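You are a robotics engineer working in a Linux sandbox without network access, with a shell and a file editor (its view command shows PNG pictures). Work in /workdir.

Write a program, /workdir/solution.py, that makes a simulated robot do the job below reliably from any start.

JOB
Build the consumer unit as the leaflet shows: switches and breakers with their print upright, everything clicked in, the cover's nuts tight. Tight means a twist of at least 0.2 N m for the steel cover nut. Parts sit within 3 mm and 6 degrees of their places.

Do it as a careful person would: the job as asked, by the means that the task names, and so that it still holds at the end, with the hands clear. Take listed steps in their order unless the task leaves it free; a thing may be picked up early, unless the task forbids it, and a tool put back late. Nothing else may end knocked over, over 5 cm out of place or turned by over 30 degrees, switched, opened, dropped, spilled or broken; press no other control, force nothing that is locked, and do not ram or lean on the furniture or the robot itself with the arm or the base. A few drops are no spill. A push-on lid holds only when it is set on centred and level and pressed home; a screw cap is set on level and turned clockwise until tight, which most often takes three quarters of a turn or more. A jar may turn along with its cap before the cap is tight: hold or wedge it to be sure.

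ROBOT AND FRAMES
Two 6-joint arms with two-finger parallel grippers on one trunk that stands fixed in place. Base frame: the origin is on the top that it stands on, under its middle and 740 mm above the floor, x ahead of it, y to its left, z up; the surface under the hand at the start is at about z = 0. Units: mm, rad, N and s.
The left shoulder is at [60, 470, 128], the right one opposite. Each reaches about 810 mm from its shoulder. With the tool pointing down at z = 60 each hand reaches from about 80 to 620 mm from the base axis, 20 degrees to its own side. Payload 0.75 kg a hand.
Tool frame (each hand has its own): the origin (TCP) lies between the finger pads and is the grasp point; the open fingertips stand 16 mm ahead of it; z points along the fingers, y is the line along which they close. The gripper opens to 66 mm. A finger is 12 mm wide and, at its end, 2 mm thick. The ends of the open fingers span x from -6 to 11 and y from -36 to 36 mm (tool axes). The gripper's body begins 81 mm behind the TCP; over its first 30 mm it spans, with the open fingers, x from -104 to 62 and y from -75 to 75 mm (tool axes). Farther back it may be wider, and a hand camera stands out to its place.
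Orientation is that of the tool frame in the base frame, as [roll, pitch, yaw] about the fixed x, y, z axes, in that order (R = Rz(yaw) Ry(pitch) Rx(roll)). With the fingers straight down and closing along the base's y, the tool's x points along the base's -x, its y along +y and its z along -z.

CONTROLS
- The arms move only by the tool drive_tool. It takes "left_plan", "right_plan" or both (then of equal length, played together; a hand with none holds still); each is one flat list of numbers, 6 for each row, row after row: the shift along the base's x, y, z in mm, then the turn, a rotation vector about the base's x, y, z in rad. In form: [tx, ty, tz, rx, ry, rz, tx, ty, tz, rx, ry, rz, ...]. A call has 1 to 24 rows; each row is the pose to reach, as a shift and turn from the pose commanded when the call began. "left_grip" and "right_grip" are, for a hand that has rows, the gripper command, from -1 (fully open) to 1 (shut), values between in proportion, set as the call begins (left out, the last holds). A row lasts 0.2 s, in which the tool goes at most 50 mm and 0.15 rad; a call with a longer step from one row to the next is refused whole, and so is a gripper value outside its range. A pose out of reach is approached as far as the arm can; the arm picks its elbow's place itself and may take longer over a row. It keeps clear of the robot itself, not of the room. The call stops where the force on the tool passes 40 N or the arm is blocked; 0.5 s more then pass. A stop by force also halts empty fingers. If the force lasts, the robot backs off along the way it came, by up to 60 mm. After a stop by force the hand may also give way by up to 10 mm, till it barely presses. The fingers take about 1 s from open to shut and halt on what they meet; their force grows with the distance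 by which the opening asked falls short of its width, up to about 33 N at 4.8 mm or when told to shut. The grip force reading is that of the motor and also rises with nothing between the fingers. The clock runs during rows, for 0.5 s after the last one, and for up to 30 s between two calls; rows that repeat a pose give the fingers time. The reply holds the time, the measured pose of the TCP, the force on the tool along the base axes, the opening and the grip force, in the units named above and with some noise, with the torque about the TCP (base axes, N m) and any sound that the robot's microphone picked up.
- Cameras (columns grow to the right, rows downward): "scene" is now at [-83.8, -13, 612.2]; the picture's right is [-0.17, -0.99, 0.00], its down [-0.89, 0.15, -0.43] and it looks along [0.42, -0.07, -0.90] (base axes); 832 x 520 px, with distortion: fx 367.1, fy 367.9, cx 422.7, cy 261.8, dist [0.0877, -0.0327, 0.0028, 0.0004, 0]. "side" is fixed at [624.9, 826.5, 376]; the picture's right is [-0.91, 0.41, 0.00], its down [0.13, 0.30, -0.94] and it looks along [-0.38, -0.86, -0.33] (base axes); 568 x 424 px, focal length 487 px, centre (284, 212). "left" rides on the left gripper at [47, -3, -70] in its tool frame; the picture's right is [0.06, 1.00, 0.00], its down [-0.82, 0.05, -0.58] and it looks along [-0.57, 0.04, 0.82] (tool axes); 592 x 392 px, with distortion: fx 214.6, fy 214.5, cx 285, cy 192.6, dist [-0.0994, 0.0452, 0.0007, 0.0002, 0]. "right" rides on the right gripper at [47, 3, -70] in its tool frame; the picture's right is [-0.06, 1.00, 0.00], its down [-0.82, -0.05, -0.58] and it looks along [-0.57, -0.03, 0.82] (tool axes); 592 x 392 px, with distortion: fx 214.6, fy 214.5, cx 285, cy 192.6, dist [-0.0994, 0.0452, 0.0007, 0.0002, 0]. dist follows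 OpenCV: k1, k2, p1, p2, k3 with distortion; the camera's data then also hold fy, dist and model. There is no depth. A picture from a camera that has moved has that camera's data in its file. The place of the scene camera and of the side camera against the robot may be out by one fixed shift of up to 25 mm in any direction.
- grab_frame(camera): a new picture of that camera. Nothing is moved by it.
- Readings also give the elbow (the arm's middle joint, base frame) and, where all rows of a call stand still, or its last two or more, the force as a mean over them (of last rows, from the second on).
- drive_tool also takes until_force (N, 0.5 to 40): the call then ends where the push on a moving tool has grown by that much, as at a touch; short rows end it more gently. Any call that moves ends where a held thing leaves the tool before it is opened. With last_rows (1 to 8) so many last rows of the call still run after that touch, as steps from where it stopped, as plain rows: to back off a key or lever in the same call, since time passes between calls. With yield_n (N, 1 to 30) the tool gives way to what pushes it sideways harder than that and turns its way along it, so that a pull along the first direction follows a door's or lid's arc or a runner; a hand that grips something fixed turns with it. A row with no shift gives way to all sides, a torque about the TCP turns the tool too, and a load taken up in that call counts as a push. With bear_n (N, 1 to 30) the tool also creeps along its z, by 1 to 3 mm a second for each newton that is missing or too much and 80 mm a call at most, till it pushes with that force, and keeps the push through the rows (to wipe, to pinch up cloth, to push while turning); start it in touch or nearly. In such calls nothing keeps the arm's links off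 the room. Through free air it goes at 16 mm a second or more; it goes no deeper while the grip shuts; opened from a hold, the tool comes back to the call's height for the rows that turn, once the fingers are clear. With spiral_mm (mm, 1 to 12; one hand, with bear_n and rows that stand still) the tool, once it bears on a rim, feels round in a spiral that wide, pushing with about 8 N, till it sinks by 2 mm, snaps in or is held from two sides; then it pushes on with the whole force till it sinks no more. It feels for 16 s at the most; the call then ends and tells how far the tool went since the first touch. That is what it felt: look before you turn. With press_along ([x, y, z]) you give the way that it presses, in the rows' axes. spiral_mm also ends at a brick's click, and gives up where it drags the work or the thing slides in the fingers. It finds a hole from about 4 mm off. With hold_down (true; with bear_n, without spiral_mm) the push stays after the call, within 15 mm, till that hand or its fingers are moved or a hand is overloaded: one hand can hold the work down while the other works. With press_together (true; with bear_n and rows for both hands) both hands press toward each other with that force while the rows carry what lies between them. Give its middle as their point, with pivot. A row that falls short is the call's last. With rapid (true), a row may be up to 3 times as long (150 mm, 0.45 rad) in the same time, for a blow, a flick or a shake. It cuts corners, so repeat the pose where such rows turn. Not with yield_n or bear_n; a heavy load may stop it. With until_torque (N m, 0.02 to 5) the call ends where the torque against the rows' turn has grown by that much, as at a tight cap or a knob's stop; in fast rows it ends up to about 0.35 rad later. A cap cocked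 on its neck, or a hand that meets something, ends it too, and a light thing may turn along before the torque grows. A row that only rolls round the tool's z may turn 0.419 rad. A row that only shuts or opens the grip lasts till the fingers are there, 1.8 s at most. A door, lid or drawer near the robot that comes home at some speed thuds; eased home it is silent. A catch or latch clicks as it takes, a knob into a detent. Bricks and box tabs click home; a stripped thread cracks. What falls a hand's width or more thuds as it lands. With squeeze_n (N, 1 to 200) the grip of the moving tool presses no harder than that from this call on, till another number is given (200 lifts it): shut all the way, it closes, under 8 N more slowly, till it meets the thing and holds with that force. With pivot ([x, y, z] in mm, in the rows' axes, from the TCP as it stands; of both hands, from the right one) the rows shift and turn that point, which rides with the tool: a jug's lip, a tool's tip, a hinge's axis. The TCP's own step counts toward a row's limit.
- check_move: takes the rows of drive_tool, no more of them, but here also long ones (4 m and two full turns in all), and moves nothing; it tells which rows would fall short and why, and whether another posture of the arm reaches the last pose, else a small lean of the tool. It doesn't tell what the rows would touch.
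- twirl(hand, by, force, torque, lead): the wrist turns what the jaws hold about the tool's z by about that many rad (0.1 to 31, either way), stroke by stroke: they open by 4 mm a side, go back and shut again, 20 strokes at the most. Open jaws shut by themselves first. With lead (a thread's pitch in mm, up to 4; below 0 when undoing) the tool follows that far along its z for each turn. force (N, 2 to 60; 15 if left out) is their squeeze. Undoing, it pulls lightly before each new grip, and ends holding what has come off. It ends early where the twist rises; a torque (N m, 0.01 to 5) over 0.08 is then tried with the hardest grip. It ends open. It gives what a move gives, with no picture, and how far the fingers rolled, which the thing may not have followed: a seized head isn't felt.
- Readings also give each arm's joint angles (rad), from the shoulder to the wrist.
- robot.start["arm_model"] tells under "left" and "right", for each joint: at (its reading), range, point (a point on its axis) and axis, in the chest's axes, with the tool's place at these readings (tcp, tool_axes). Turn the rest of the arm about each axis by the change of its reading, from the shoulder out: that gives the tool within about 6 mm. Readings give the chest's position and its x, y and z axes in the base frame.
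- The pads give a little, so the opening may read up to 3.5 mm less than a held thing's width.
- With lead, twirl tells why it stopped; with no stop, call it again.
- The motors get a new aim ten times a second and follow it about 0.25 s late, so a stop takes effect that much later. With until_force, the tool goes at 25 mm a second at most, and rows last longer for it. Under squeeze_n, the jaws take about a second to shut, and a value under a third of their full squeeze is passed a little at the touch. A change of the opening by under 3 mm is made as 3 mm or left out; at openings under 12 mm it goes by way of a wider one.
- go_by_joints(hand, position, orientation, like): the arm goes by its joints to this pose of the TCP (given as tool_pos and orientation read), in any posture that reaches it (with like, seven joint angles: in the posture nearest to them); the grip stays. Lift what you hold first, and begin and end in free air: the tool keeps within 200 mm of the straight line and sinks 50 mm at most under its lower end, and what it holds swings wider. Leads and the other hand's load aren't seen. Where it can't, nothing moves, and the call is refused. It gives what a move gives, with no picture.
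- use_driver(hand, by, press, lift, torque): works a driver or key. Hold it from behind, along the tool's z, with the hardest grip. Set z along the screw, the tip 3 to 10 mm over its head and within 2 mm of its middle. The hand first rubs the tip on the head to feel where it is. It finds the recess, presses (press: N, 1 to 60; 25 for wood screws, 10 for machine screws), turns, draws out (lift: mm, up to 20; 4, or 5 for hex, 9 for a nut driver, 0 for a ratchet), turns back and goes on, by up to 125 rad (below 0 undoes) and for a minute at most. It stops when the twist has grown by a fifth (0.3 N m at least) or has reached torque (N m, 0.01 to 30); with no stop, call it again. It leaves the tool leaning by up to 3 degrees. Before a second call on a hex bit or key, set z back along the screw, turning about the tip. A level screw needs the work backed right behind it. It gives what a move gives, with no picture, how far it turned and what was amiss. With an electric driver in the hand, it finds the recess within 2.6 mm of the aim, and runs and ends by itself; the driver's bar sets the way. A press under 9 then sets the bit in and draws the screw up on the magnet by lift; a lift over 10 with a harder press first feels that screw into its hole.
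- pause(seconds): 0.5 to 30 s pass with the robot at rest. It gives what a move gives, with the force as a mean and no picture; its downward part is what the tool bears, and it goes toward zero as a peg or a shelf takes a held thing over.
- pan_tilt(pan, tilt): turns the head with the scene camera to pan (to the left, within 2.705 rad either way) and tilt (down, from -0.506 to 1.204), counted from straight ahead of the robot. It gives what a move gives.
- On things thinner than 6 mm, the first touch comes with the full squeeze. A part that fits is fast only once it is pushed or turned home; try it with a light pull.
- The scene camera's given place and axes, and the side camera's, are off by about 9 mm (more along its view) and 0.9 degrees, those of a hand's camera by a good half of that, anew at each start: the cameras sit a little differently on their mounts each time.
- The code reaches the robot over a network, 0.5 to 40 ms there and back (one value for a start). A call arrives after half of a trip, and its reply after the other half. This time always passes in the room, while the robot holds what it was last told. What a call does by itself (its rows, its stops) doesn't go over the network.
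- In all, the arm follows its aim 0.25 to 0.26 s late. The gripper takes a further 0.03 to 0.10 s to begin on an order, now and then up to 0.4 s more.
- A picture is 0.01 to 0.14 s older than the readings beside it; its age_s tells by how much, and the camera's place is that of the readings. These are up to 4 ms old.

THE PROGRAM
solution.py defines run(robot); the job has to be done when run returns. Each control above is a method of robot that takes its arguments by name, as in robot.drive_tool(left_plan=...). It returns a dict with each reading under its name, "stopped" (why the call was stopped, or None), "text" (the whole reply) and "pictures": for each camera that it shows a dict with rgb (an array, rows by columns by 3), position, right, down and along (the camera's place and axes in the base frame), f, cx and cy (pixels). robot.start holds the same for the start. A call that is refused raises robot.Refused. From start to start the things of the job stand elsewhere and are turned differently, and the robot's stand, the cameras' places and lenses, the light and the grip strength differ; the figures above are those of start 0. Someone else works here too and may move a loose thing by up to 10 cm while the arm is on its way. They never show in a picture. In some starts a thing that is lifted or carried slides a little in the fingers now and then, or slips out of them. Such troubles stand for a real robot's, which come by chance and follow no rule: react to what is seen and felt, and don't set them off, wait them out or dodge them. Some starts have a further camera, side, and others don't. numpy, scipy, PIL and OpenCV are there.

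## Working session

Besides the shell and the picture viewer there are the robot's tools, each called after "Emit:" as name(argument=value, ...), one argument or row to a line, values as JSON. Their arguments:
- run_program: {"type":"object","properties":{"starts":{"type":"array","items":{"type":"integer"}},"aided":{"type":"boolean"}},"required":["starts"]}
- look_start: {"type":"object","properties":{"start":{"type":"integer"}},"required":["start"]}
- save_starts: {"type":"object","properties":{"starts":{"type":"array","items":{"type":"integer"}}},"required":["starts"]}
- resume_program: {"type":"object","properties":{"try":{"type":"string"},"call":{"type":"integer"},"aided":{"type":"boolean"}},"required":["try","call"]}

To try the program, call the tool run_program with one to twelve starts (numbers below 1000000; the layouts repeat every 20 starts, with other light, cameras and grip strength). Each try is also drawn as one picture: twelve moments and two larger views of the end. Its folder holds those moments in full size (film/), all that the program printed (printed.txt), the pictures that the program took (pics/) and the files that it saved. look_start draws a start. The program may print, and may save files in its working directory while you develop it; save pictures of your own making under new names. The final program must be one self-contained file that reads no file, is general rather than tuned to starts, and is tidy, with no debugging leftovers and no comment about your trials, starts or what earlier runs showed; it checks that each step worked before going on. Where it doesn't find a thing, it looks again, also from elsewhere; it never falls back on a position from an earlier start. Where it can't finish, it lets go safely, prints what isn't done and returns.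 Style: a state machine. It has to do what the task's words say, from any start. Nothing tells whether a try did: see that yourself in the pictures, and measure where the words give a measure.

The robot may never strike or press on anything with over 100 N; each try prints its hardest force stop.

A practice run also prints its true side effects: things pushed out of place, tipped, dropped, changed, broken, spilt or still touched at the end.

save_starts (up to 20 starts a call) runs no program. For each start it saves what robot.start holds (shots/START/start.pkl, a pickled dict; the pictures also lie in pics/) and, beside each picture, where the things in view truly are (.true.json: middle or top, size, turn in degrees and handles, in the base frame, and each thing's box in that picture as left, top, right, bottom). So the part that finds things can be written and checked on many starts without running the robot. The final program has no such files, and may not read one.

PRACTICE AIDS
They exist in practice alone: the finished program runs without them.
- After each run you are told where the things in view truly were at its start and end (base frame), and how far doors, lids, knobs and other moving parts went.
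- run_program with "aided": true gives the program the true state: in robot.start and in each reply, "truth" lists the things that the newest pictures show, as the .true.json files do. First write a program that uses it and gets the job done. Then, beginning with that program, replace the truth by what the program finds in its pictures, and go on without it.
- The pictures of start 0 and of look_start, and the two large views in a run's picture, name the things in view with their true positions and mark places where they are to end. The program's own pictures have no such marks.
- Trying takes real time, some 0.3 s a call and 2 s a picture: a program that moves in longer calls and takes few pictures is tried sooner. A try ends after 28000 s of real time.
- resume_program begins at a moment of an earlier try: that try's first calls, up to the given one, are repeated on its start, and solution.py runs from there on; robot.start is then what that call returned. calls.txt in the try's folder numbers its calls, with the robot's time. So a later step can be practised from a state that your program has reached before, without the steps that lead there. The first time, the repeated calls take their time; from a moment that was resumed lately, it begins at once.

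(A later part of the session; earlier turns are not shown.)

```bash
cd /workdir; cat src/g_room.py src/h_plan.py
```

```text
# ---------------------------------------------------------------- keeping clear

# The camera's post and the arms' pedestals; the leaflet with its stand, in the leaflet's own frame.
FIXTURES = blocks_of([box((-120, 50), (-50, 50), (0, 130), 'robot'), box((-130, 25), (-25, 25), (0, 700), 'robot'),
                      *(box((60 - r, 60 + r), (s * 470 - r, s * 470 + r), (0, top), 'robot')
                        for s in SIDES for r, top in ((105, 15), (75, 180)))])
LEAFLET = blocks_of([box((-210, 210), (0, 300), (-60, 0), 'white')])
LEAFLET_ON_BENCH = pose(rot_x(radians(60)), (0, 122, 3))
AMPLE, HIGH_ROAD = 30.0, 95.0


def beads_at(side, q, beads):
    """The forearm's beads and the given ones of the tool, in the base frame, for each row of joint angles."""
    posture = Posture(side, q)
    forearm = posture.elbow[:, None] + np.linspace(0, 1, 7)[:, None] * (posture.wrist - posture.elbow)[:, None]
    points = np.hstack([beads[:, :3] @ posture.tool[:, :3, :3].transpose(0, 2, 1) + posture.tool[:, None, :3, 3], forearm])
    return points, np.append(beads[:, 3], np.full(7, 45))


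def carried(kind, held_at):
    """The beads of a part that a hand holds at a pose in its tool frame."""
    return np.pad(apply(held_at, kind.beads), ((0, 0), (0, 1)))


class Room:
    """The ground, and obstacles that each have a pose and blocks; round ones are turned about their z."""

    def __init__(self, ground, obstacles):
        self.ground, self.obstacles = ground, obstacles

    @classmethod
    def of(cls, scene, without):
        return cls(scene.ground, [(np.eye(4), FIXTURES, False), (scene.bench.pose @ LEAFLET_ON_BENCH, LEAFLET, False)]
                   + [(thing.pose, thing.kind.blocks, thing.kind.round) for thing in scene.things if thing is not without])

    def with_arm(self, posture, opening):
        return Room(self.ground, self.obstacles + [
            (posture.tool, hand_blocks(opening), False),
            (pose(posture.forearm, posture.elbow), blocks_of(FOREARM_SHAPE.solids), False)])

    def clearance(self, points, radii):
        """How far each row of beads is from everything, up to AMPLE."""
        flat, reach = points.reshape(-1, 3), np.tile(radii, len(points)) + AMPLE
        gaps = flat[:, 2] - self.ground(flat)
        for T, blocks, round_ in self.obstacles:
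            low, high = blocks[:, 0].min(0), blocks[:, 1].max(0)
            top = T[2, 3] + np.maximum(T[2, :3] * low, T[2, :3] * high).sum()
            which = np.flatnonzero(flat[:, 2] - reach < top)
            local = (flat[which] - T[:3, 3]) @ T[:3, :3]
            near = np.maximum(low - local, local - high).max(1) < reach[which]
            which, local = which[near], local[near]
            if round_:
                local = np.column_stack([norm(local[:, :2], axis=1), np.zeros(len(local)), local[:, 2]])
            beyond = np.maximum(blocks[:, 0] - local[:, None], local[:, None] - blocks[:, 1])
            distance = norm(np.maximum(beyond, 0), axis=2) + np.minimum(beyond.max(2), 0)
            gaps[which] = np.minimum(gaps[which], distance.min(1))
        return np.minimum((gaps.reshape(len(points), -1) - radii).min(1), AMPLE)


def levers(side, path):
    """About how far the hand goes for each rad of each joint."""
    return np.array([norm(Posture(side, path).tool[:, :3, 3] - SHOULDERS[side], axis=1).max(), 450, 450, 250, 250, 250])


def sampled(side, corners, pitch):
    """Joint angles along straight lines between corners, about that many mm of the hand's way apart."""
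    path, scale = [corners[:1]], levers(side, corners)
    for a, b in itertools.pairwise(corners):
        path.append(np.linspace(a, b, 2 + int(norm((b - a) * scale) / pitch))[1:])
    return np.vstack(path)


def lacking(gaps, wanted, ramp):
    """The most by which the gaps along a path fall short; from its ends on, what is wanted grows by a ramp."""
    steps = ramp * np.arange(len(gaps))
    return (np.minimum(wanted, np.minimum(gaps[0] + steps, gaps[-1] + steps[::-1]) - 3) - gaps).max()


def route(room, side, start, goal, beads):
    """The corners of a way by the joints that keeps clear: straight if it can, else raised and drawn in."""
    draw, raised = np.random.default_rng(2), np.array([0, -1, 0, 0, 0, 0])
    detours = [[]] + [vias for lift in (0.07, 0.15, 0.27, 0.42) for a, b in [(start + raised * lift, goal + raised * lift)]
                      for vias in ([a], [b], [a, b])]
    for _ in range(90):
        lift, fold = draw.uniform(0.05, 0.4, 2), draw.uniform(0, 0.8)
        middle = start + (goal - start) * draw.random(6) + raised * (lift.mean() + fold) + (0, 0, 1.3 * fold, 0, 0, 0)
        detours.append([start + raised * lift[0], np.clip(middle, LOWEST, HIGHEST), goal + raised * lift[1]])
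    best, shortfall = None, 22
    for vias in detours:
        corners = np.array([start, *vias, goal])
        path = sampled(side, corners, 14)
        points, radii = beads_at(side, path, beads)
        gaps, heights = room.clearance(points, radii), (points[..., 2] - radii).min(1)
        short = max(lacking(gaps, AMPLE - 6, 2.5), min(6, 0.3 * lacking(heights, HIGH_ROAD, 5)))
        if leeway(path).min() > min(0, leeway(start), leeway(goal)) - 0.03 and gaps.min() > min(6, gaps[0], gaps[-1]) - 1 \
                and short < shortfall:
            best, shortfall = corners, short
            if shortfall <= 0:
                break
    return best


class Exit:
    """The straight way of a hand from where it holds a part to where it is clear, with or without the part.

    If need be, it stretches the arm a little past the joint angles that are used otherwise.
    """

    def __init__(self, room, side, kind, at, tool, opening, laden):
        line = np.repeat(tool[None], 18, 0)
        line[:, :3, 3] += np.arange(18)[:, None] * 8 * (UP if laden else -tool[:3, 2])
        path = joints_for(side, line)
        path = path[np.logical_and.accumulate((leeway(path) > -0.12) & (np.abs(path - path[0]).max(1) < 1.2))]
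        self.path, self.tightest, self.stretch = None, -np.inf, 0.0
        if len(path) > 1:
            hand = beads_at(side, path, hand_beads(round(opening)))
            gaps = room.clearance(*hand)
            load = beads_at(side, path, carried(kind, inverse(tool) @ at)) if laden else hand
            rest = (room if laden else Room(room.ground, [(at, kind.blocks, kind.round)])).clearance(*load)
            clear, stretch = np.minimum(np.minimum(gaps, rest), 20), np.maximum(-leeway(path), 0)
            end = (clear + 100 * (clear > 9) + 0.1 * np.minimum(load[0][..., 2].min(1), 90) - 400 * stretch).argmax()
            if clear[end] > 9:
                self.path, self.tightest, self.stretch = path[:end + 1], gaps[:end + 1].min(), stretch[end]


class Station:
    """A hand with a grip on a part at a pose: how it gets there and away, and what that costs."""

    def __init__(self, room, side, kind, at, grip, least, lifts=True):
        self.at, self.tool, self.least, self.cost = at, at @ grip.tool, least, np.inf
        for gap in (14, 8):
            self.opening = min(OPEN, grip.width + gap)
            self.empty = self.laden = Exit(room, side, kind, at, self.tool, self.opening, False)
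            if self.empty.tightest > least + 0.4 * (gap - 8):
                break
        if lifts and self.empty.tightest > least:
            self.laden = Exit(room, side, kind, at, self.tool, grip.width, True)
        tightest = min(self.empty.tightest, self.laden.tightest)
        if tightest > least:
            self.cost = 0.3 * (gap == 8) + 1.2 * max(0.0, 1 - (tightest - least) / 5) \
                + 40 * max(self.empty.stretch, self.laden.stretch)


# ---------------------------------------------------------------- planning the grips

# Corners of the hand that come nearest to the ground, and where the hands meet to pass a part over.
HAND_CORNERS = np.vstack([corners for corners, _ in HAND_BODY])
MEETING_POINTS = np.array([(290, 0, 170), (230, 0, 200), (330, 0, 230)])
Move = collections.namedtuple('Move', 'action arm grip station taker', defaults=[None])


def strain(side, tools, floor):
    """What poses of the tool cost the arm, with no regard to things in the way; infinite if it can't take them."""
    cost = np.full(tools.shape[:-2], np.inf)
    lowest = (tools[..., 2, :3] @ HAND_CORNERS.T).min(-1) + tools[..., 2, 3]
    likely = (tools[..., 2, 2] < 0.1) & (lowest > floor)
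    q = joints_for(side, tools[likely])
    tilt, room = np.arccos(np.clip(-tools[likely][:, 2, 2], -1, 1)), leeway(q)
    cost[likely] = np.where(room > 0, 1 + 0.5 * tilt ** 2 + 5 * np.maximum(0, 1.1 - q[:, 2]) ** 2
                            + 8 * np.maximum(0, 0.25 - room) ** 2 + 2 * (tilt > 1.1) * (lowest[likely] < 70), np.inf)
    return cost


def reach_in(kind, tool):
    """How far the fingertips of a grip reach past the part's nearest edge between them."""
    points = apply(inverse(tool), kind.beads)
    return TIP[2] - points[np.abs(points[:, 0] - TIP[0]) < 16, 2].min()


def free_spots(scene, room, kind):
    """Flat and roomy spots, to the left, in the middle and to the right, where a part can be set down."""
    spots = np.mgrid[130:420:15, -360:361:15].reshape(2, -1).T
    around = turns(np.arange(12) * pi / 6, 2)[:, :2, 0] * (0.85 * kind.shape.radius + 6)
    spots = spots[np.ptp(scene.ground(spots[:, None] + around), axis=1) == 0]
    beads = np.pad(spots, ((0, 0), (0, 1)), constant_values=20)[:, None] + 0.0
    gaps = Room(lambda points: -np.inf, room.obstacles).clearance(beads, np.array([kind.shape.radius + 25]))
    spots, gaps = spots[gaps > -15], gaps[gaps > -15]
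    return [spots[(norm(spots - aim, axis=1) - 2.5 * gaps).argmin()]
            for aim in ((210, 0), (250, 190), (250, -190)) if len(spots)]


class Planner:
    """Finds the cheapest chain of picks, set-downs and hand-overs that brings a part to a seat, or to any free spot.

    Its graph joins holds (an arm with a grip) to the poses at which they can take or leave the part,
    and these to places, which gather the poses that look the same: the goal, where the part is now, and
    others. Edges are checked for collisions only once they lie on the cheapest path; least is the gap
    that they must leave. After setbacks, chance has a say in the costs, so that other ways are tried.
    A part that stays is only gripped where it is, and not lifted.
    """

    def __init__(self, scene, arms, thing, seat, least, setbacks, stays):
        self.arms, self.kind, self.room, self.stays = arms, thing.kind, Room.of(scene, thing), stays
        self.seats, self.least, self.checked = seat is not None, least, {}
        kind, holder = thing.kind, next((arm for arm in arms if arm.held is thing), None)
        self.grips = list(kind.grips) + ([holder.actual_grip()] if holder else [])
        self.spare = np.array([9] * len(kind.grips) + [3] * bool(holder))
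        self.holds = list(itertools.product(arms, self.grips))
        usable = np.array([not holder or grip is not self.grips[-1] or arm is holder for arm, grip in self.holds])
        places = [(0, scene.base.pose @ seat)] if self.seats else []
        places += [] if holder else [(1, self.levelled(thing))]
        stances = itertools.product([] if stays else free_spots(scene, self.room, kind), kind.stable)
        places += [((i + 2) * self.seats, kind.resting(R, spot, scene.ground(spot))) for i, (spot, R) in enumerate(stances)]
        self.place = np.repeat([number for number, _ in places], len(kind.same))
        self.poses = np.array([T @ same for _, T in places for same in kind.same]).reshape(-1, 4, 4)
        self.goal = len(self.holds) + len(self.poses)
        self.start = (arms.index(holder) + 1) * len(self.grips) - 1 if holder else self.goal + 1

        cost = self.strains(self.poses, scene.ground(self.poses[:, :3, 3]))
        cost[~usable] = np.inf
        if self.seats:
            cost[:, self.place == 0] += [[self.seating(grip, same) for same in kind.same] for _, grip in self.holds]
        hold, at = np.nonzero(np.isfinite(cost))
        weight = cost[hold, at]
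        for i in np.flatnonzero((self.place[at] == 1) | (hold == self.start)):
            arm, grip = self.holds[hold[i]]
            weight[i] += 0.1 * norm(joints_for(arm.side, self.poses[at[i]] @ grip.tool) - arm.q)
        edges = [(hold, len(self.holds) + at, weight)] + ([self.hand_overs(usable)] if kind in BARS else [])
        rows, columns, weights = map(np.concatenate, zip(*edges))
        weights += np.random.default_rng(setbacks).random(len(weights)) * min(setbacks, 3) * 0.6
        self.graph = csr_matrix((np.append(weights, np.full(len(self.poses), 0.01)), (
            np.append(rows, np.arange(len(self.holds), self.goal)), np.append(columns, self.goal + self.place))),
            shape=(self.goal + len(places) + 2,) * 2)

    def seating(self, grip, same):
        """What a grip costs at the seat; for a module more if it leans over the others or hides its side from the camera."""
        if self.kind not in MODULES:
            return grip.seating
        tool = same @ grip.tool
        aside = abs((tool @ self.arms[0].camera.local)[0, 3]) - self.kind.shape.high[0]
        return grip.seating * (4 if tool[0, 2] > 0 else 1) + 2 * max(0.0, 1 - aside / 27)

    @staticmethod
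    def levelled(thing):
        """A thing's pose; a round one is turned about its axis till its y is level."""
        T = thing.pose
        return T @ pose(rot_z(math.atan2(T[2, 1], T[2, 0]))) if thing.kind.round else T

    def strains(self, poses, ground):
        tools = poses @ np.array([grip.tool for grip in self.grips])[:, None]
        return np.vstack([strain(arm.side, tools, ground + self.spare[:, None]) for arm in self.arms])

    def hand_overs(self, usable):
        """The edges between holds of the two arms that can meet in the air, each at an own part of the bar."""
        self.meetings = np.array([pose(R, MEETING_POINTS[i % 3]) for i, R in enumerate(
            Rotation.random(450, np.random.default_rng(3)).as_matrix())])
        self.meeting_cost = self.strains(self.meetings, 70)
        self.meeting_cost[~usable] = np.inf
        left, right = np.split(self.meeting_cost, 2)
        along = np.array([apply(grip.tool, TIP)[0] for grip in self.grips])
        cost = np.where(np.abs(along[:, None] - along) > 20, (left[:, None] + right).min(2), np.inf)
        a, b = np.nonzero(np.isfinite(cost))
        return a, b + len(self.grips), cost[a, b] + 0.5

    def check(self, a, b):
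        """The stations that an edge stands for, and what they add to its cost."""
        arm, grip = self.holds[a]
        if b >= len(self.holds):
            at = b - len(self.holds)
            least = self.least - 2 * (self.stays or self.seats and self.place[at] == 0)
            station = Station(self.room, arm.side, self.kind, self.poses[at], grip, least, not self.stays)
            return {a: station}, station.cost
        for i in np.argsort(self.meeting_cost[a] + self.meeting_cost[b])[:3]:
            stations = {}
            for own, other in ((a, b), (b, a)):
                (arm, grip), (partner, its_grip) = self.holds[own], self.holds[other]
                posture = Posture(partner.side, joints_for(partner.side, self.meetings[i] @ its_grip.tool))
                stations[own] = Station(self.room.with_arm(posture, its_grip.width), arm.side, self.kind,
                                        self.meetings[i], grip, 4.0, lifts=False)
            if np.isfinite(cost := stations[a].cost + stations[b].cost):
                return stations, cost
        return None, np.inf

    def chain(self):
        """The nodes of the cheapest path that is free of collisions, or None."""
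        for _ in range(400):
            cost, before = dijkstra(self.graph, directed=False, indices=self.goal, return_predecessors=True)
            if cost[self.start] > 100:
                return None
            nodes = [self.start]
            while nodes[-1] != self.goal:
                nodes.append(before[nodes[-1]])
            fresh = [edge for edge in map(tuple, map(sorted, itertools.pairwise(nodes)))
                     if edge[0] < len(self.holds) and edge not in self.checked]
            if not fresh:
                return nodes
            for edge in fresh:
                self.checked[edge], extra = self.check(*edge)
                self.graph[edge] += min(extra, 1000)
                if np.isinf(extra):
                    break
            else:
                if len(self.checked) > 40:
                    return nodes
        return None

    def next_move(self):
        nodes = self.chain()
        if nodes is None:
            return None
        if self.start >= len(self.holds):
            hold, action = nodes[2], 'pick'
            return Move(action, *self.holds[hold], self.checked[hold, nodes[1]][hold])
        stations = self.checked[tuple(sorted(nodes[:2]))]
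        if nodes[1] < len(self.holds):
            return Move('hand_over', *self.holds[self.start], stations[self.start],
                        Move('pick', *self.holds[nodes[1]], stations[nodes[1]]))
        action = 'seat' if self.seats and self.place[nodes[1] - len(self.holds)] == 0 else 'set_down'
        return Move(action, *self.holds[self.start], stations[self.start])
```

```bash
cd /workdir; cat src/c3_kinds.py; cat dev/mock.py
```

```text
X, Y, Z = np.eye(3)
Grip = collections.namedtuple('Grip', 'tool width seating')


def grips(point, closing, outward, leans, width, seats=False, rise=0, sink=0, tip=TIP):
    """Grips with the fingertips at a point, the hand leaning about the line that it closes along.

    A leaning hand holds the part farther out by up to rise, and reaches past the point by up to sink.
    """
    found = []
    for lean, flip in itertools.product(leans, SIDES):
        z, y = -rot(closing * radians(lean)) @ outward, flip * closing
        R = np.column_stack([np.cross(y, z), y, z])
        at = point + (outward * rise + z * sink) * abs(math.sin(radians(lean)))
        found.append(Grip(pose(R, at - R @ tip), width, (lean / 27) ** 2 if seats and abs(lean) <= 45 else np.inf))
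    return found


def module_grips(poles):
    """Across the nose, which seats it; across its height and across its width, to move it."""
    found = grips((0, 0, 50.5), Y, Z, range(-90, 91, 15), 44.8, True, 7)
    for x, y in itertools.product(SIDES, SIDES):
        found += grips((0, 33 * y, 22), Z, x * X, (-30, 0, 30), 44)
    for lean in range(0, 360, 45):
        outward = rot_x(radians(lean)) @ Z
        found += grips(np.array([0, 0, 28]) + 11 * outward, X, outward, [0], 18 * poles - 0.7)
    return found


def bar_grips(height, hold):
    """Across the middle, which seats it; across one end, to hand it over."""
    return grips((0, 0, hold), Y, Z, range(-45, 46, 15), 12, True, 1.5) \
        + grips((29, 0, 7), Y, Z, range(30, 181, 30), 12) + grips((-29, 0, 7), Y, Z, range(-180, -29, 30), 12) \
        + [grip for s in SIDES
           for grip in grips((28 * s, 0, height / 2), Z, X * s, (-90, -75, -60, -45, 45, 60, 75, 90), height)]


# How a part goes in: the heights over its seat at which it meets what guides it and at which it is surely
# inside that, how well it has to be lined up, how far along the rail it is aimed off, and whether it clicks.
Entry = collections.namedtuple('Entry', 'meets inside tolerance aside clicks', defaults=[0, True])


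class Kind:
    """What the parts of one sort share: their shape, how they lie, and how they are held.

    ups and rare_ups are the directions that point up as they lie. Half turns about the axes in halves leave
    them the same, and about those in flips nearly so, which is best told by looking at their tops.
    """

    def __init__(self, name, shape, ups, rare_ups=(), halves=(), flips=(), round_=False, grips=(), entry=None):
        self.name, self.shape, self.round, self.entry = name, shape, round_, entry
        self.grips = [grip for grip in grips if self.clears(grip)]
        self.halves = [np.eye(3)] + [rot(axis * pi) for axis in halves]
        self.same = np.array([self.turned(R) for half in self.halves
                              for R in turns(np.arange(24 if round_ else 1) * pi / 12, 2) @ half])
        self.flips = [self.turned(rot(axis * pi)) for axis in flips]
        self.blocks = blocks_of(shape.solids)
        self.beads = thinned(shape.edge[shape.sharp], 2 + shape.radius / 12)
        stances = []
        for i, up in enumerate([*ups, *rare_ups]):
            rest = rot_between(up, UP) if up[2] >= 0 else rot_x(pi)
            period = next(n for n in (1, 15, 30) if self.turn_between(rot_z(n * pi / 15) @ rest, rest) < 0.01)
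            stances += [(rot_z(n * pi / 15) @ rest, i >= len(ups)) for n in range(period)]
        self.stances, self.rare = map(np.array, zip(*stances))
        self.stable = self.stances[~self.rare | round_ & (np.abs(self.stances[:, 2, 2]) < 0.1)]
        self.heights = self.stances[:, 2] @ shape.middle - (self.stances[:, 2] @ shape.hull.T).min(1)

    def clears(self, grip):
        """Whether the fingers, a little open, are clear of the part."""
        beads = hand_beads(round(grip.width + 4))
        return (self.shape.distance(apply(grip.tool, beads[:, :3])) - beads[:, 3]).min() > 0

    def stance_of(self, T):
        """The number of a stance that has the same side up as a pose."""
        return (self.stances[:, 2] @ T[2, :3]).argmax()

    def turned(self, R):
        return pose(R, self.shape.middle - R @ self.shape.middle)

    def turn_between(self, A, B):
        """The least turn that makes two orientations look the same."""
        if self.round:
            return min(math.acos(np.clip(A[:, 2] @ B @ half[:, 2], -1, 1)) for half in self.halves)
        return min(math.acos(np.clip((np.sum(A * (B @ half)) - 1) / 2, -1, 1)) for half in self.halves)

    def resting(self, R, middle, ground):
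        """The pose with this orientation that has its middle over a point and touches the ground."""
        return pose(R, (*(middle[:2] - (R @ self.shape.middle)[:2]), ground - (self.shape.hull @ R[2]).min()))


def unit_of(parts):
    """The base with the parts that have been built into it."""
    solids = base_solids() + [(apply(part.local, corners), paint) for part in parts for corners, paint in part.kind.shape.solids]
    return Kind('base', Shape(solids, lines=[((x, -16, 23.9), (x, 16, 23.9)) for x in range(-81, 82, 18)]), [Z])


def module(name, colour, poles):
    lying = [X, -X]
    return Kind(name, Shape(module_solids(colour, poles), 1.0), [Z] + lying * (poles - 1), lying * (2 - poles) + [Y, -Y],
                flips=[Z], grips=module_grips(poles), entry=Entry(5, 4, sizes((1.2, 1.2, 2), 1.3), -0.5))


def terminal_bar(name, colour):
    return Kind(name, Shape(bar_solids(colour), 0.8), [Z, Y], [-Z], [Z], grips=bar_grips(25, 9),
                entry=Entry(7.3, 6, sizes((0.9, 0.9, 2), (2.5, 1.3, 1.1))))


BENCH, BASE = Kind('bench', Shape(bench_solids(), 3.0), [Z]), unit_of([])
COVER = Kind('cover', Shape(cover_solids(), 1.5), [Z], halves=[Z], grips=grips((0, -52, 56), Y, Z, range(-45, 46, 15), 12, True, 4),
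             entry=Entry(23, 10, sizes((0.7, 0.7, 2), (1, 0.7, 0.35)), clicks=False))
GROMMET = Kind('grommet', Shape(grommet_solids(), 0.6), [Z, X], [-Z, unit(X + Z)], flips=[X], round_=True,
               grips=grips((0, 0, 11), Y, Z, range(0, 181, 10), 28, True, 1.5, 2.5),
               entry=Entry(6, 4.5, sizes((0.8, 0.8, 2), (2, 2, 180))))
NUT = Kind('nut', Shape(nut_solids(), 0.6), [Z], [X, -Z], flips=[X], round_=True,
           grips=grips((0, 0, 9.5), Y, Z, [0], 26, True, tip=TIP * Z)
           + grips((0, 0, 9), Y, Z, (20, 40, 50, 70, 90, 110, 130, 140, 160, 180), 26, False, 1, 2),
           entry=Entry(18.5, 13, sizes((0.7, 0.7, 2), (1.5, 1.5, 180)), clicks=False))
BUSBAR = Kind('busbar', Shape(busbar_solids(), 0.8), [Z], [Y, -Z], [Z], [X], grips=bar_grips(14, 6),
              entry=Entry(7.3, 6, sizes((0.8, 0.8, 2), (2.5, 1, 0.7)), clicks=False))
EARTH_BAR, NEUTRAL_BAR = terminal_bar('earth bar', 'green'), terminal_bar('neutral bar', 'blue')
MAIN_SWITCH, TRIP_SWITCH = module('main switch', 'red', 2), module('trip switch', 'black', 2)
YELLOW, BLUE, GREEN = (module(f'{colour} breaker', colour, 1) for colour in ('yellow', 'blue', 'green'))
BLANK = Kind('blanking module', Shape(module_solids(None, 1), 1.0), [Z, X], [Y, -Z], [Z], grips=module_grips(1),
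             entry=Entry(21, 4, sizes((0.9, 1.2, 2), 1.1), 1.0))
BARS = (BUSBAR, EARTH_BAR, NEUTRAL_BAR)
MODULES = (MAIN_SWITCH, TRIP_SWITCH, YELLOW, BLUE, GREEN, BLANK)
# Kinds that are searched for together, and those that differ by the colour of their levers alone.
FAMILIES = ((COVER,), MODULES, (BUSBAR,), (EARTH_BAR,), (NEUTRAL_BAR,), (GROMMET, NUT))
FAMILY = {kind: family for family in FAMILIES for kind in family}
TWINS = {kind: twins for twins in (MODULES[:2], MODULES[2:5]) for kind in twins}

# The leaflet's steps: a kind of part, and its seat in the base.
STEPS = [(kind, pose(None, seat)) for kind, seat in (
    *((GROMMET, (*hole, FLOOR + 0.1)) for hole in HOLES),
    *((kind, (*seat[:2], FLOOR)) for kind, seat in zip(BARS, BAR_SEATS.values())),
    *((kind, (x, 0, 19)) for kind, x in ((MAIN_SWITCH, -81), (TRIP_SWITCH, -45), (YELLOW, -18), (YELLOW, 0), (BLUE, 18),
                                         (BLUE, 36), (GREEN, 54), (GREEN, 72), (BLANK, 90))),
    (COVER, (0, 0, 15.3)),
    *((NUT, (*stud, 66.3)) for stud in STUDS))]
"""kinematic mock: python3 dev/mock.py N.. runs the whole job on tmp/sceneN.pkl with oracle vision"""
import os,sys,pickle,time,traceback,io,contextlib
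os.environ['OMP_NUM_THREADS']=os.environ['OPENBLAS_NUM_THREADS']='1'
sys.path.insert(0,'/workdir/dev')
import mk,numpy as np
from scipy.spatial.transform import Rotation
def make(N):
    ns={'START':N}; mk.load_src(ns); G=type('G',(),ns); G=type('G',(),{k:staticmethod(v) if callable(v) and not isinstance(v,type) else v for k,v in ns.items() if not k.startswith('__')})
    start=pickle.load(open(f'/workdir/shots/{N%20}/start.pkl','rb')); rng=np.random.default_rng(N)
    class Robot:
        class Refused(Exception): pass
        def __init__(s):
            s.start=start; s.n=0; s.t=0; s.truth=None; s.pics=0; s.lag=G.Lag(); s.job=None
            s.cmd={a:G.pose(Rotation.from_euler('xyz',start[a+'_orientation']).as_matrix(),start[a+'_tool_pos']) for a in ('left','right')}
            s.q={a:G.joints_for(a,T) for a,T in s.cmd.items()}; s.w={'left':66.,'right':66.}; s.heard=''
        def go(s,a,T):
            aim=G.joints_for(a,T); loads=G.Posture(a,aim).loads()
            lo,hi=aim-s.lag.at(loads,np.ones(6)),aim-s.lag.at(loads,-np.ones(6)); q=np.clip(s.q[a],lo,hi)
            s.q[a]=q+(q!=s.q[a])*rng.normal(size=6)*0.002
        def reply(s):
            s.n+=1; r={'t':s.t,'stopped':None,'text':s.heard,'pictures':{}}; s.heard=''
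            for a in s.q:
                T=G.Posture(a,s.q[a]).tool; r.update({a+'_tool_pos':T[:3,3],a+'_orientation':Rotation.from_matrix(T[:3,:3]).as_euler('xyz'),a+'_force':[0,0,0],a+'_ft_torque':[0,0,0],a+'_gripper_width':s.w[a],a+'_grasp_force':0})
            return r
        def drive_tool(s,**k):
            for a in s.q:
                if a+'_plan' in k:
                    rows=np.reshape(k[a+'_plan'],(-1,6)); T0=last=s.cmd[a]; assert len(rows)<=24
                    for row in rows:
                        T=G.nudged(T0,row); d=G.difference(T,last); assert np.linalg.norm(d[:3])<=50 and np.linalg.norm(d[3:])<=(.15 if np.linalg.norm(d[:3])>1e-6 else .419),d
                        s.go(a,T); last=T
                    s.cmd[a]=last; dt=0.2*len(rows)+.5
                    if a+'_grip' in k:
                        w=(1-k[a+'_grip'])*33; m=s.job.move; dt+=0.5
                        s.w[a]=w if w>1 else (m.taker.grip if m.taker and m.taker.arm.side==a else m.grip).width-1
            s.t+=dt; return s.reply()
        def go_by_joints(s,hand,position,orientation,like):
            s.cmd[hand]=G.pose(Rotation.from_euler('xyz',orientation).as_matrix(),position); s.go(hand,s.cmd[hand]); s.t+=2; return s.reply()
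        def twirl(s,**k): s.t+=20; s.w[k['hand']]=34; s.heard='stopped: the twist rose'; return s.reply()
        def pause(s,seconds): s.t+=seconds; return s.reply()
        def pan_tilt(s,**k): s.t+=1; return s.reply()
    R=ns['ROBOT']=Robot(); exec(open('/workdir/dev/hooks.py').read(),ns)
    class FakeView:
        def __init__(s,*a): pass
        def track(s,*a,**k): return True
        def find_again(s,*a,**k): return True
        def take_stock(s,*a,**k): pass
        def follow_up(s,*a,**k): pass
        def surface(s,*a): return type('S',(),{'match':1})
        def sight(s,*a,**k): return type('S',(),{'good':False})
        def best_way_round(s,a,b): return a
    def look(self,*a,**k): R.pics+=1; return FakeView()
    G.Rig.look=G.Rig.overview=look
    def fakebear(self,f):
        R.t+=1.1; p=R.job.part
        if p.kind.entry.clicks and not self.rig.heard_click and f>10 and (p not in R.job.reopened or R.job.reopened.total()>1): R.heard='heard: snap'; self.jaws(0)
        if p.kind is G.NUT and 'POP' in os.environ and not R.job.reopened and self.rig.latches==13: R.heard='heard: pop'
    G.Arm.bear=fakebear
    G.Arm.wring=lambda self,t: True
    roll=G.Arm.roll
    G.Arm.roll=lambda self,to,*a,**k: roll(self,to,*a,**k) or (to>.5 and R.job.spent['tighten']>2)
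    job=R.job=G.Job(R); kinds={k.name:k for f in G.FAMILIES+((G.BENCH,G.BASE),) for k in f}; sc=job.scene
    for name,T in pickle.load(open(f'/workdir/tmp/scene{N}.pkl','rb')):
        if name=='nut' and 'FLIP' in os.environ: T=T@G.NUT.flips[0]
        th=G.Thing(sc.belief,kinds[name],T,G.spread((.01,.01,5),.01) if kinds[name].entry else G.spread(.01,.01))
        if name in('bench','base'): setattr(sc,name,th)
        elif G.on_table(th.middle): sc.parts.append(th); sc.settle(th)
    def prepare():
        for a in job.rig.arms: a.jump(a.home); a.calibrated=True
        return job.choose
    job.prepare=prepare
    def skip():
        print('SKIP',job.wanted.name); sc.steps.pop(0); job.spent.clear(); job.seating=False
        for a in job.rig.arms:
            if a.held: sc.parts.remove(a.held); a.held=None; R.w[a.side]=66; a.jump(a.home)
        return job.choose if sc.steps else None
    job.search=skip
    if "RECOVER" not in os.environ: job.recover=skip
    return ns,G,job,R
if __name__=='__main__':
    for N in map(int,sys.argv[1:]):
        ns,G,job,R=make(N); buf=io.StringIO(); c=time.process_time()
        with contextlib.redirect_stdout(buf):
            try: job.run()
            except Exception: traceback.print_exc(file=sys.stdout)
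        txt=buf.getvalue(); open(f'/workdir/tmp/mock{N}.txt','w').write(txt); line=''
        for l in txt.splitlines():
            if l.startswith('== inspect'): line+=' | '+l.split(None,4)[4][:4]+' '
            elif l.startswith('   ->'): w=l.split(); line+={'pick':'p','set_down':'d','hand_over':'h','seat':'S'}.get(w[1],w[1])+w[2][0].upper()+l.split('tilt ')[1].split()[0]+' '
            elif l.startswith('== plan') and 'reopen' in l: line+=' REOPEN '
            elif l.startswith(('Setback','SKIP')) or 'Error' in l: line+='<'+l[:70]+'> '
        print(N,'t%.0f calls %d pics %d cpu %.0f'%(R.t,R.n,R.pics,time.process_time()-c),line,flush=True)
```

```bash
cd /workdir; cat tmp/f1.py; cat dev/ctx.py; ls runs | tail -15; grep -n "Setback\|== plan\|== search\|== inspect" runs/024_start116/out.txt | sed -n 1,200p | tail -70
```

```text
import sys,os; sys.path.insert(0,'/workdir/dev'); os.environ['FLIP']='1'
import mock,numpy as np
ns,G,job,R=mock.make(0)
job.prepare()
sc=job.scene
nuts=[p for p in sc.parts if p.kind is G.NUT]
for n in nuts[:1]:
    P=G.Planner(sc,job.rig.arms,n,G.STEPS[-2][1],1.0,0,False)
    cost=P.strains(P.poses, sc.ground(P.poses[:, :3, 3]))
    up=P.poses[:,2,2].round()
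    for i,(arm,g) in enumerate(P.holds):
        f=np.isfinite(cost[i])
        print(arm.side,np.round(np.degrees(np.arccos(-g.tool[2,2]))),'goal',(f&(P.place==0)).sum(),'start',(f&(P.place==1)).sum(),'upright',(f&(P.place>1)&(up==1)).sum(),'lying',(f&(P.place>1)&(up==0)).sum())
    print(len(P.poses),P.goal,P.start)
"""context before a matching line: ctx.py RUN regex before after [which]"""
import sys,re,glob
run,pat,b,a=sys.argv[1],sys.argv[2],int(sys.argv[3]),int(sys.argv[4]); which=[int(x) for x in sys.argv[5].split(',')] if len(sys.argv)>5 else None
for d in sorted(glob.glob('/workdir/runs/'+run+'*')):
    L=[re.sub(r'\[ ','[',re.sub(r' +',' ',l)).replace('; the commanded pose is now the measured one','').replace(' (the readings are from after the stop)','') for l in open(d+'/out.txt').read().splitlines() if not l.startswith(('== choose','== plan','   cpu'))]
    hits=[i for i,l in enumerate(L) if re.search(pat,l)]
    for k,i in enumerate(hits):
        if which is None or k in which:
            print('-----',d.split('/')[-1],k); print('\n'.join(l[:165] for l in L[max(0,i-b):i+a+1]))
023_start109
023_start110
023_start111
024_start112
024_start113
024_start114
024_start115
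024_start116
024_start117
024_start118
024_start119
024_start121
024_start124
024_start127
024_start129
615:== plan  #516 t812 blue breaker
625:== plan  #529 t833 blue breaker
655:== inspect  #546 t853 blue breaker
657:== plan  #549 t862 blue breaker
659:Setback: no way was found to move the blue breaker
664:== inspect  #550 t862 blue breaker
666:== plan  #552 t870 blue breaker
668:== inspect  #552 t870 nut
670:== plan  #554 t874 nut
681:Setback: the right arm stopped: stopped in row 8 (right hand): the held thing left the tool; the commanded pose is now the measured one
690:== inspect  #570 t896 blue breaker
692:== plan  #573 t906 blue breaker
694:== inspect  #573 t906 nut
697:== plan  #575 t909 nut
707:== plan  #588 t923 nut
714:== plan  #595 t935 nut
717:== inspect  #595 t935 blue breaker
719:== plan  #599 t945 blue breaker
721:Setback: no way was found to move the blue breaker
727:== inspect  #601 t950 blue breaker
729:== plan  #605 t961 blue breaker
731:Setback: no way was found to move the blue breaker
737:== inspect  #608 t968 blue breaker
739:== plan  #611 t979 blanking module
741:== inspect  #611 t979 blanking module
744:== plan  #615 t990 blanking module
746:== inspect  #615 t990 blanking module
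748:== plan  #618 t995 green breaker
750:== search  #618 t995 
753:== search  #620 t998 
757:== inspect  #622 t1004 blue breaker
761:== plan  #624 t1007 blue breaker
766:== inspect  #626 t1013 blue breaker
769:== plan  #628 t1019 blue breaker
775:Setback: the blue breaker is not where it was
781:== inspect  #636 t1037 blue breaker
785:== plan  #639 t1047 blue breaker
798:== plan  #651 t1067 blue breaker
825:== plan  #668 t1088 blue breaker
848:== plan  #686 t1110 blue breaker
872:== plan  #706 t1133 yellow breaker
895:== plan  #723 t1154 blue breaker
901:Setback: the blue breaker is not where it was
905:== plan  #729 t1165 yellow breaker
929:== plan  #748 t1190 yellow breaker
954:== inspect  #765 t1211 green breaker
956:== plan  #768 t1220 green breaker
966:== plan  #785 t1238 green breaker
973:== plan  #793 t1251 green breaker
983:== plan  #806 t1274 green breaker
1011:== inspect  #824 t1304 green breaker
1013:== plan  #828 t1315 green breaker
1023:== plan  #840 t1329 green breaker
1030:== plan  #848 t1342 green breaker
1040:== plan  #861 t1366 green breaker
1070:== inspect  #879 t1398 blanking module
1073:== plan  #882 t1403 blanking module
1083:== plan  #894 t1416 blanking module
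1116:== inspect  #916 t1439 cover
1118:== plan  #919 t1444 cover
1129:Setback: the right arm stopped: stopped in row 8 (right hand): the held thing left the tool; the commanded pose is now the measured one
1137:== inspect  #932 t1458 cover
1139:== plan  #935 t1462 cover
1149:== plan  #946 t1475 cover
1175:== inspect  #966 t1503 nut
1178:== plan  #969 t1508 nut
1188:== plan  #986 t1533 nut
1310:== inspect  #1115 t1711 nut
1312:== plan  #1118 t1717 nut
1323:== plan  #1130 t1737 nut
```

```bash
cd /workdir; cat src/i_arm.py
```

```text
# ---------------------------------------------------------------- driving the arms

STIFFNESS = np.array([43, 265, 227, 78, 37, 10.4])
RUB, RUB_PER_LOAD = np.array([4.5, 3.5, 2.5, 5, 3.7, 6.7]) / 1000, np.array([0, 1.5, 2.2, 0, 0, 0]) / 1000
AIM_NOISE = 0.0025
WOBBLE = spread(1.2, 0.35)
SUBSETS = np.array(list(itertools.product((0, 1), repeat=6)))


class Setback(Exception):
    """Something did not go as it should."""


class Lag:
    """How far an arm's joints trail their aims, by their load and by friction; learnt as they move."""

    def __init__(self):
        self.gains = np.tile([0.0, 1.0, 1.0], (6, 1))
        self.doubt = np.tile(np.diag([0.002, 0.2, 0.3]) ** 2, (6, 1, 1))

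    @staticmethod
    def terms(loads, way):
        return np.column_stack([np.ones(6), -0.75 * loads / STIFFNESS, (RUB + RUB_PER_LOAD * np.abs(loads)) * way])

    def at(self, loads, way):
        return (self.terms(loads, way) * self.gains).sum(1)

    def learn(self, loads, way, lag):
        terms, surprise = self.terms(loads, way), np.clip(lag - self.at(loads, way), -0.01, 0.01)
        for j in np.flatnonzero(np.abs(way) > 0.9):
            self.doubt[j] += np.diag([0.0003, 0.005, 0.02]) ** 2
            across = self.doubt[j] @ terms[j]
            gain = across / (terms[j] @ across + AIM_NOISE ** 2)
            self.gains[j] += gain * surprise[j]
            self.doubt[j] -= np.outer(gain, across)


class Arm:
    """An arm with its gripper and camera. Its joint angles q are those that give the tool's true pose.

    It is adrift after a stop, which leaves it unclear what it was last told.
    """

    def __init__(self, rig, side):
        belief, start = rig.scene.belief, rig.robot.start
        self.rig, self.side, self.lag = rig, side, Lag()
        self.held = self.grip = self.commanded = None
        self.calibrated = self.shut = self.adrift = False
        self.linkage = Linkage(belief, side)
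        self.wobble = Frame(belief, np.eye(4), WOBBLE, self.linkage)
        self.tool = Frame(belief, np.eye(4), spread(1.2, 0.35), self.wobble)
        self.read(start)
        mount = inverse(self.reading) @ camera_pose(start['pictures'][side])
        into = lever(np.zeros(3), mount[:3, :3])
        self.camera = Camera(belief, side, mount, into @ spread((5, 5, 9), 0.5) @ into.T, self.tool)
        self.home = joints_for(side, pose(pointing(0), SHOULDERS[side] * (5, 1, 1.8)))

    @property
    def q(self):
        return joints_for(self.side, self.tool.pose)

    @property
    def emptied(self):
        """Whether the fingers have shut farther than the grip on the part allows."""
        return self.opening < self.grip.width - 5

    def read(self, reply):
        self.opening, self.force = reply[f'{self.side}_gripper_width'], np.array(reply[f'{self.side}_force'])
        self.reading = pose(Rotation.from_euler('xyz', reply[f'{self.side}_orientation']).as_matrix(),
                            reply[f'{self.side}_tool_pos'])
        self.twist = -self.reading[:3, 2] @ reply[f'{self.side}_ft_torque']
        q = joints_for(self.side, self.reading)
        moved = norm(q - self.linkage.q)
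        self.linkage.read(q)
        if moved > 0.005:
            kept = math.exp(-moved / 2)
            self.wobble.local = blend(np.eye(4), self.wobble.local, kept)
            self.wobble.belief.fade(self.wobble, kept, WOBBLE * (1 - kept ** 2) + spread(0.15, 0.05))

    def beads(self):
        hand = hand_beads(round(self.opening))
        return np.vstack([hand, carried(self.held.kind, self.held.local)]) if self.held else hand

    def shapes(self):
        posture = self.linkage.posture
        return [(HAND_SHAPE, self.tool.pose), (fingers(self.opening), self.tool.pose),
                (FOREARM_SHAPE, pose(posture.forearm, posture.elbow)),
                (UPPER_ARM_SHAPE, pose(posture.upper_arm, posture.shoulder))]

    def actual_grip(self):
        """The grip as the part truly sits in the fingers; it won't do for seating if the part has slid far."""
        tool = inverse(self.held.local)
        slid = norm(apply(tool, TIP) - apply(self.grip.tool, TIP)) > 9 or tool[2, 2] > -0.62
        return Grip(tool, self.grip.width, np.inf if slid else self.grip.seating)

    def send(self, poses, turn=0.145, **options):
        """Commands the tool's readings through poses, a row each, and tells why it stopped short if it did."""
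        rows, last = [], self.commanded
        for T in poses:
            step = difference(T, last)
            count = math.ceil(max(norm(step[:3]) / 49, norm(step[3:]) / turn, 0.5))
            rows, last = rows + [nudged(last, step * (i + 1) / count) for i in range(count)], T
        while rows:
            plan = [difference(T, self.commanded) for T in rows[:24]]
            plan = list(itertools.takewhile(lambda row: norm(row[3:]) < 2.85, plan))
            reply = self.rig.call('drive_tool', **{f'{self.side}_plan': np.ravel(plan).tolist()}, **options)
            if reply['stopped']:
                self.commanded, self.adrift = Posture(self.side, self.resting_aim()).tool, True
                return reply['stopped']
            self.commanded, rows = rows[len(plan) - 1], rows[len(plan):]
        return None

    def resting_aim(self, way=0.0):
        """The aim that keeps the joints where they stand."""
        return self.linkage.q + self.lag.at(self.linkage.loads, way)

    def moor(self):
        """Settles what the arm was last told, if a stop has left that unclear."""
        if self.adrift:
            with contextlib.suppress(Setback):
                self.jump(joints_for(self.side, self.commanded))

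    def drive(self, readings, ways, free=True):
        """Drives the joints through readings, aiming past them by their lag."""
        self.moor()
        aims = [q + self.lag.at(Posture(self.side, q).loads(), way) for q, way in zip(readings, ways)]
        if stopped := self.send(Posture(self.side, aims + aims[-1:]).tool):
            raise Setback(f'the {self.side} arm stopped: {stopped}')
        if free and not self.adrift:
            if norm(difference(Posture(self.side, readings[-1]).tool, self.reading)[:3]) > 14:
                raise Setback(f'the {self.side} arm is held up')
            self.lag.learn(self.linkage.loads, ways[-1], aims[-1] - self.linkage.q)

    def readings_for(self, tools):
        q = joints_for(self.side, tools @ inverse(self.wobble.local @ self.tool.local))
        return q - [self.linkage.offsets(Posture(self.side, row).loads()) for row in q]

    def jump(self, q):
        """Goes straight to joint readings, which also settles what the arm was last told."""
        T, sign = Posture(self.side, q).tool, -np.sign(SHOULDERS[self.side][1])
        self.rig.call('go_by_joints', hand=self.side, position=T[:3, 3].tolist(),
                      orientation=Rotation.from_matrix(T[:3, :3]).as_euler('xyz').tolist(),
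                      like=np.insert(q * (sign, 1, 1, sign, 1, sign), 2, 0).tolist())
        self.commanded, self.adrift = T, False

    def follow(self, path, pace, free=True):
        """Follows joint angles at a pace in mm a row, given for each of them, easing in and out."""
        lengths = norm(np.diff(path, axis=0) * levers(self.side, path), axis=1)
        steps = np.array([difference(B, A) for A, B in itertools.pairwise(Posture(self.side, path).tool)])
        time = np.append(0, np.cumsum(1e-6 + np.max([lengths / np.broadcast_to(pace, len(path))[1:],
                                                     norm(steps[:, :3], axis=1) / 43, norm(steps[:, 3:], axis=1) / 0.13], 0)))
        shares = np.cumsum([0.5] + [1] * max(0, math.ceil(time[-1] - 1.12)) + [0.5, 0.12])
        rows = np.column_stack([np.interp(shares / shares[-1] * time[-1], time, q) for q in path.T])
        readings = self.readings_for(Posture(self.side, rows).tool)
        steps = np.diff([self.linkage.q, *readings], axis=0)
        steps[-1] += steps[-2]
        self.drive(readings, np.clip(steps / 0.002, -1, 1), free)

    def glide(self, goals, pace=12, free=True):
        """Moves the tool along straight lines to one pose after another."""
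        line = [self.tool.pose]
        for goal in goals:
            line += [blend(line[-1], goal, share) for share in np.linspace(0, 1, 9)[1:]]
        path = joints_for(self.side, np.array(line))
        if leeway(path).min() < min(-0.15, leeway(path[0]) - 0.05):
            raise Setback(f'the {self.side} arm can not go there')
        self.follow(path, pace, free)

    def align(self, frame, goal, tolerance, tries=6):
        """Nudges a frame that rides on the tool to a pose, by the fewest joints that will do."""
        weights = lever(np.zeros(3), goal[:3, :3].T) / tolerance[:, None]
        for _ in range(tries):
            error = weights @ difference(goal, frame.pose)
            if np.abs(error).max() < 1:
                break
            slopes = weights @ self.linkage.posture.jacobian(frame.pose[:3, 3]) * SUBSETS[1:, None]
            steps = np.linalg.solve(slopes.transpose(0, 2, 1) @ slopes + 100 * np.eye(6), (error @ slopes)[..., None])
            left = ((error - (slopes @ steps)[..., 0]) ** 2).sum(1) + (slopes ** 2).sum((1, 2)) * AIM_NOISE ** 2 / 2
            if left.min() > 0.75 * error @ error:
                break
            step = steps[left.argmin(), :, 0]
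            self.drive([self.linkage.q + step], [np.sign(step)])
        return np.abs(weights @ difference(goal, frame.pose)).max()

    def lower(self, frame, goal):
        """Lowers a frame that rides on the tool to a pose till it rests on something, and tells how far short it is."""
        above = difference(frame.pose, goal)[2]
        for height in np.linspace(above, 0, math.ceil(above / 7) + 1)[1:]:
            for _ in range(2):
                self.glide([shifted(goal, height * UP) @ inverse(frame.local)], 4, False)
                if (above := difference(frame.pose, goal)[2]) < height + 4:
                    break
            else:
                break
        return above

    def bear(self, force):
        """Aims the joints, from where they stand, so that they push what the fingers hold down with a force."""
        self.moor()
        point = self.held.middle if self.held else apply(self.tool.pose, TIP * Z)
        torques = -force * self.linkage.posture.jacobian(point)[2] / 1000
        aims = self.resting_aim(0.5 * np.tanh(torques / 0.3)) + torques / STIFFNESS
        return self.send([blend(self.commanded, Posture(self.side, aims).tool, share) for share in (0.5, 1, 1)])

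    def roll(self, to, pace=0.4, **options):
        """Turns the wrist alone to an angle, and tells why it stopped short if it did."""
        start = joints_for(self.side, self.commanded)[5]
        angles = np.linspace(0, to - start, math.ceil(abs(to - start) / pace) + 1)[1:]
        return self.send([self.commanded @ pose(rot_z(angle)) for angle in angles], 0.41, **options)

    def wring(self, twist):
        """Turns the wrist on in small steps till its torque reads that much, and tells whether it came to that."""
        for _ in range(10):
            step = min((twist - self.twist) / STIFFNESS[5], 0.05) + 0.015
            self.roll(min(joints_for(self.side, self.commanded)[5] + step, 3.05))
            if self.twist > twist or self.emptied:
                break
        return self.twist > twist and not self.emptied

    def jaws(self, opening):
        self.shut = opening == 0
        self.send([self.commanded], **{f'{self.side}_grip': 1 - 2 * min(opening, OPEN) / OPEN})


class Rig:
    """The robot's controls, with what they tell kept up to date.

    latches counts those that were heard to click in, less those that popped out again with the hands at popped_at.
    """

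    def __init__(self, robot, scene):
        self.robot, self.scene = robot, scene
        self.heard_click, self.latches, self.popped_at = False, 0, None
        self.arms = [Arm(self, side) for side in SHOULDERS]
        self.head = Camera(scene.belief, 'scene', np.eye(4), spread(16, 1))

    def call(self, control, **arguments):
        try:
            reply = getattr(self.robot, control)(**arguments)
        except self.robot.Refused as refusal:
            raise Setback(f'{control} was refused: {refusal}')
        if control != 'grab_frame':
            for arm in self.arms:
                arm.read(reply)
        for sound in re.findall('snap|click|pop', ' '.join(re.findall('(?m)^heard:.*', reply['text']))):
            self.heard_click = sound != 'pop'
            self.latches += 1 if self.heard_click else -1
            if not self.heard_click:
                self.popped_at = np.array([arm.tool.pose[:2, 3] for arm in self.arms])
        return reply

    def other(self, arm):
        return self.arms[arm is self.arms[0]]

    def room(self, arm, without=None):
        """What an arm has to keep clear of."""
        other = self.other(arm)
        return Room.of(self.scene, without or arm.held).with_arm(Posture(other.side, other.q), other.opening)

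    def travel(self, arm, goal):
        """Takes an arm to joint angles by a way that keeps clear, after the other arm has made room."""
        other = self.other(arm)
        if not other.held and goal is not arm.home and norm(other.q - other.home) > 0.2:
            self.travel(other, other.home)
        room, beads = self.room(arm), arm.beads()
        corners = route(room, arm.side, arm.q, goal, beads)
        if corners is None:
            raise Setback(f'the {arm.side} arm finds no clear way')
        path = sampled(arm.side, corners, 14)
        arm.follow(path, np.clip(2 * room.clearance(*beads_at(arm.side, path, beads)) - 5, 12, 55))

    def park(self):
        for arm in self.arms:
            if norm(arm.q - arm.home) > 0.2:
                self.travel(arm, arm.home)

    def withdraw(self, arm):
        """Takes a hand away from whatever it is near: upward with its part, or backward without it if that sticks."""
        arm.moor()
        if arm.held and self.hemmed_in(arm):
            with contextlib.suppress(Setback):
                arm.glide([shifted(arm.tool.pose, 50 * UP)], 8, False)
            if arm.adrift:
                arm.held.put(arm.held.pose, spread(5, 5))
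                arm.held = None
        if not arm.held:
            if arm.shut and arm.opening > 3:
                arm.jaws(arm.opening + 10)
            for way in [-arm.tool.pose[:3, 2], UP] * self.hemmed_in(arm):
                with contextlib.suppress(Setback):
                    return arm.glide([shifted(arm.tool.pose, 50 * way)], 8, False)

    def hemmed_in(self, arm):
        return bool(self.room(arm).clearance(*beads_at(arm.side, arm.q[None], arm.beads()))[0] < 15)

    def aim_at(self, point, distance, arms, blindness=lambda eye: 0):
        """Points the handiest of these arms at a point, from a distance, and returns it."""
        tools = np.array([pose(R, point - R @ (-0.2 * distance, 0, distance)) for R in (
            pointing(facing, lean) for facing in np.arange(12) * pi / 6 for lean in (0, 0.3, 0.6, 0.9))])
        options = []
        for arm in arms:
            q = joints_for(arm.side, tools)
            costs = strain(arm.side, tools, MAT_TOP) + 0.15 * norm(q - arm.q, axis=1)
            options += [(cost + blindness((tool @ arm.camera.local)[:3, 3]), arm, goal)
                        for cost, tool, goal in zip(costs, tools, q) if np.isfinite(cost)]
        for _, arm, goal in sorted(options, key=lambda option: option[0]):
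            if Room.of(self.scene, None).clearance(*beads_at(arm.side, goal[None], hand_beads(OPEN)))[0] > 22:
                self.travel(arm, goal)
                if arm.opening < OPEN - 3:
                    arm.jaws(OPEN)
                return arm
        if distance > 300:
            raise Setback('no hand can look there')
        return self.aim_at(point, distance + 40, arms, blindness)

    def shoot(self, camera):
        return self.call('grab_frame', camera=camera.name)['pictures'][camera.name]

    def overview(self, aim=None):
        """A view from the head, after turning it to a pan and tilt if these are given."""
        if aim:
            self.call('pan_tilt', pan=aim[0], tilt=aim[1])
        shot, robot = self.shoot(self.head), [shape for arm in self.arms for shape in arm.shapes()]
        if aim:
            self.head.put(camera_pose(shot), spread(16, 1))
            view = View(self.scene, self.head, shot, robot)
            self.head.balance(view.picture.colours(view.over_table()))
        return View(self.scene, self.head, shot, robot)

    def look(self, arm):
        """A view from a hand; until it is calibrated, its fingers and its colour cast are found in it first."""
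        shot, robot = self.shoot(arm.camera), self.other(arm).shapes()
        view = View(self.scene, arm.camera, shot, robot)
        if not arm.calibrated:
            fit = find_fingers(view.picture, arm.opening, inverse(arm.camera.local))
            if fit.match > 0.6:
                view.take(arm.tool, fit)
            arm.camera.balance(view.picture.colours(view.over_table()))
            view = View(self.scene, arm.camera, shot, robot)
        into = inverse(arm.camera.local)
        view.picture.blank_out(view.picture.covered([apply(into, c) for c, _ in finger_solids(arm.opening)], 3))
        return view
```

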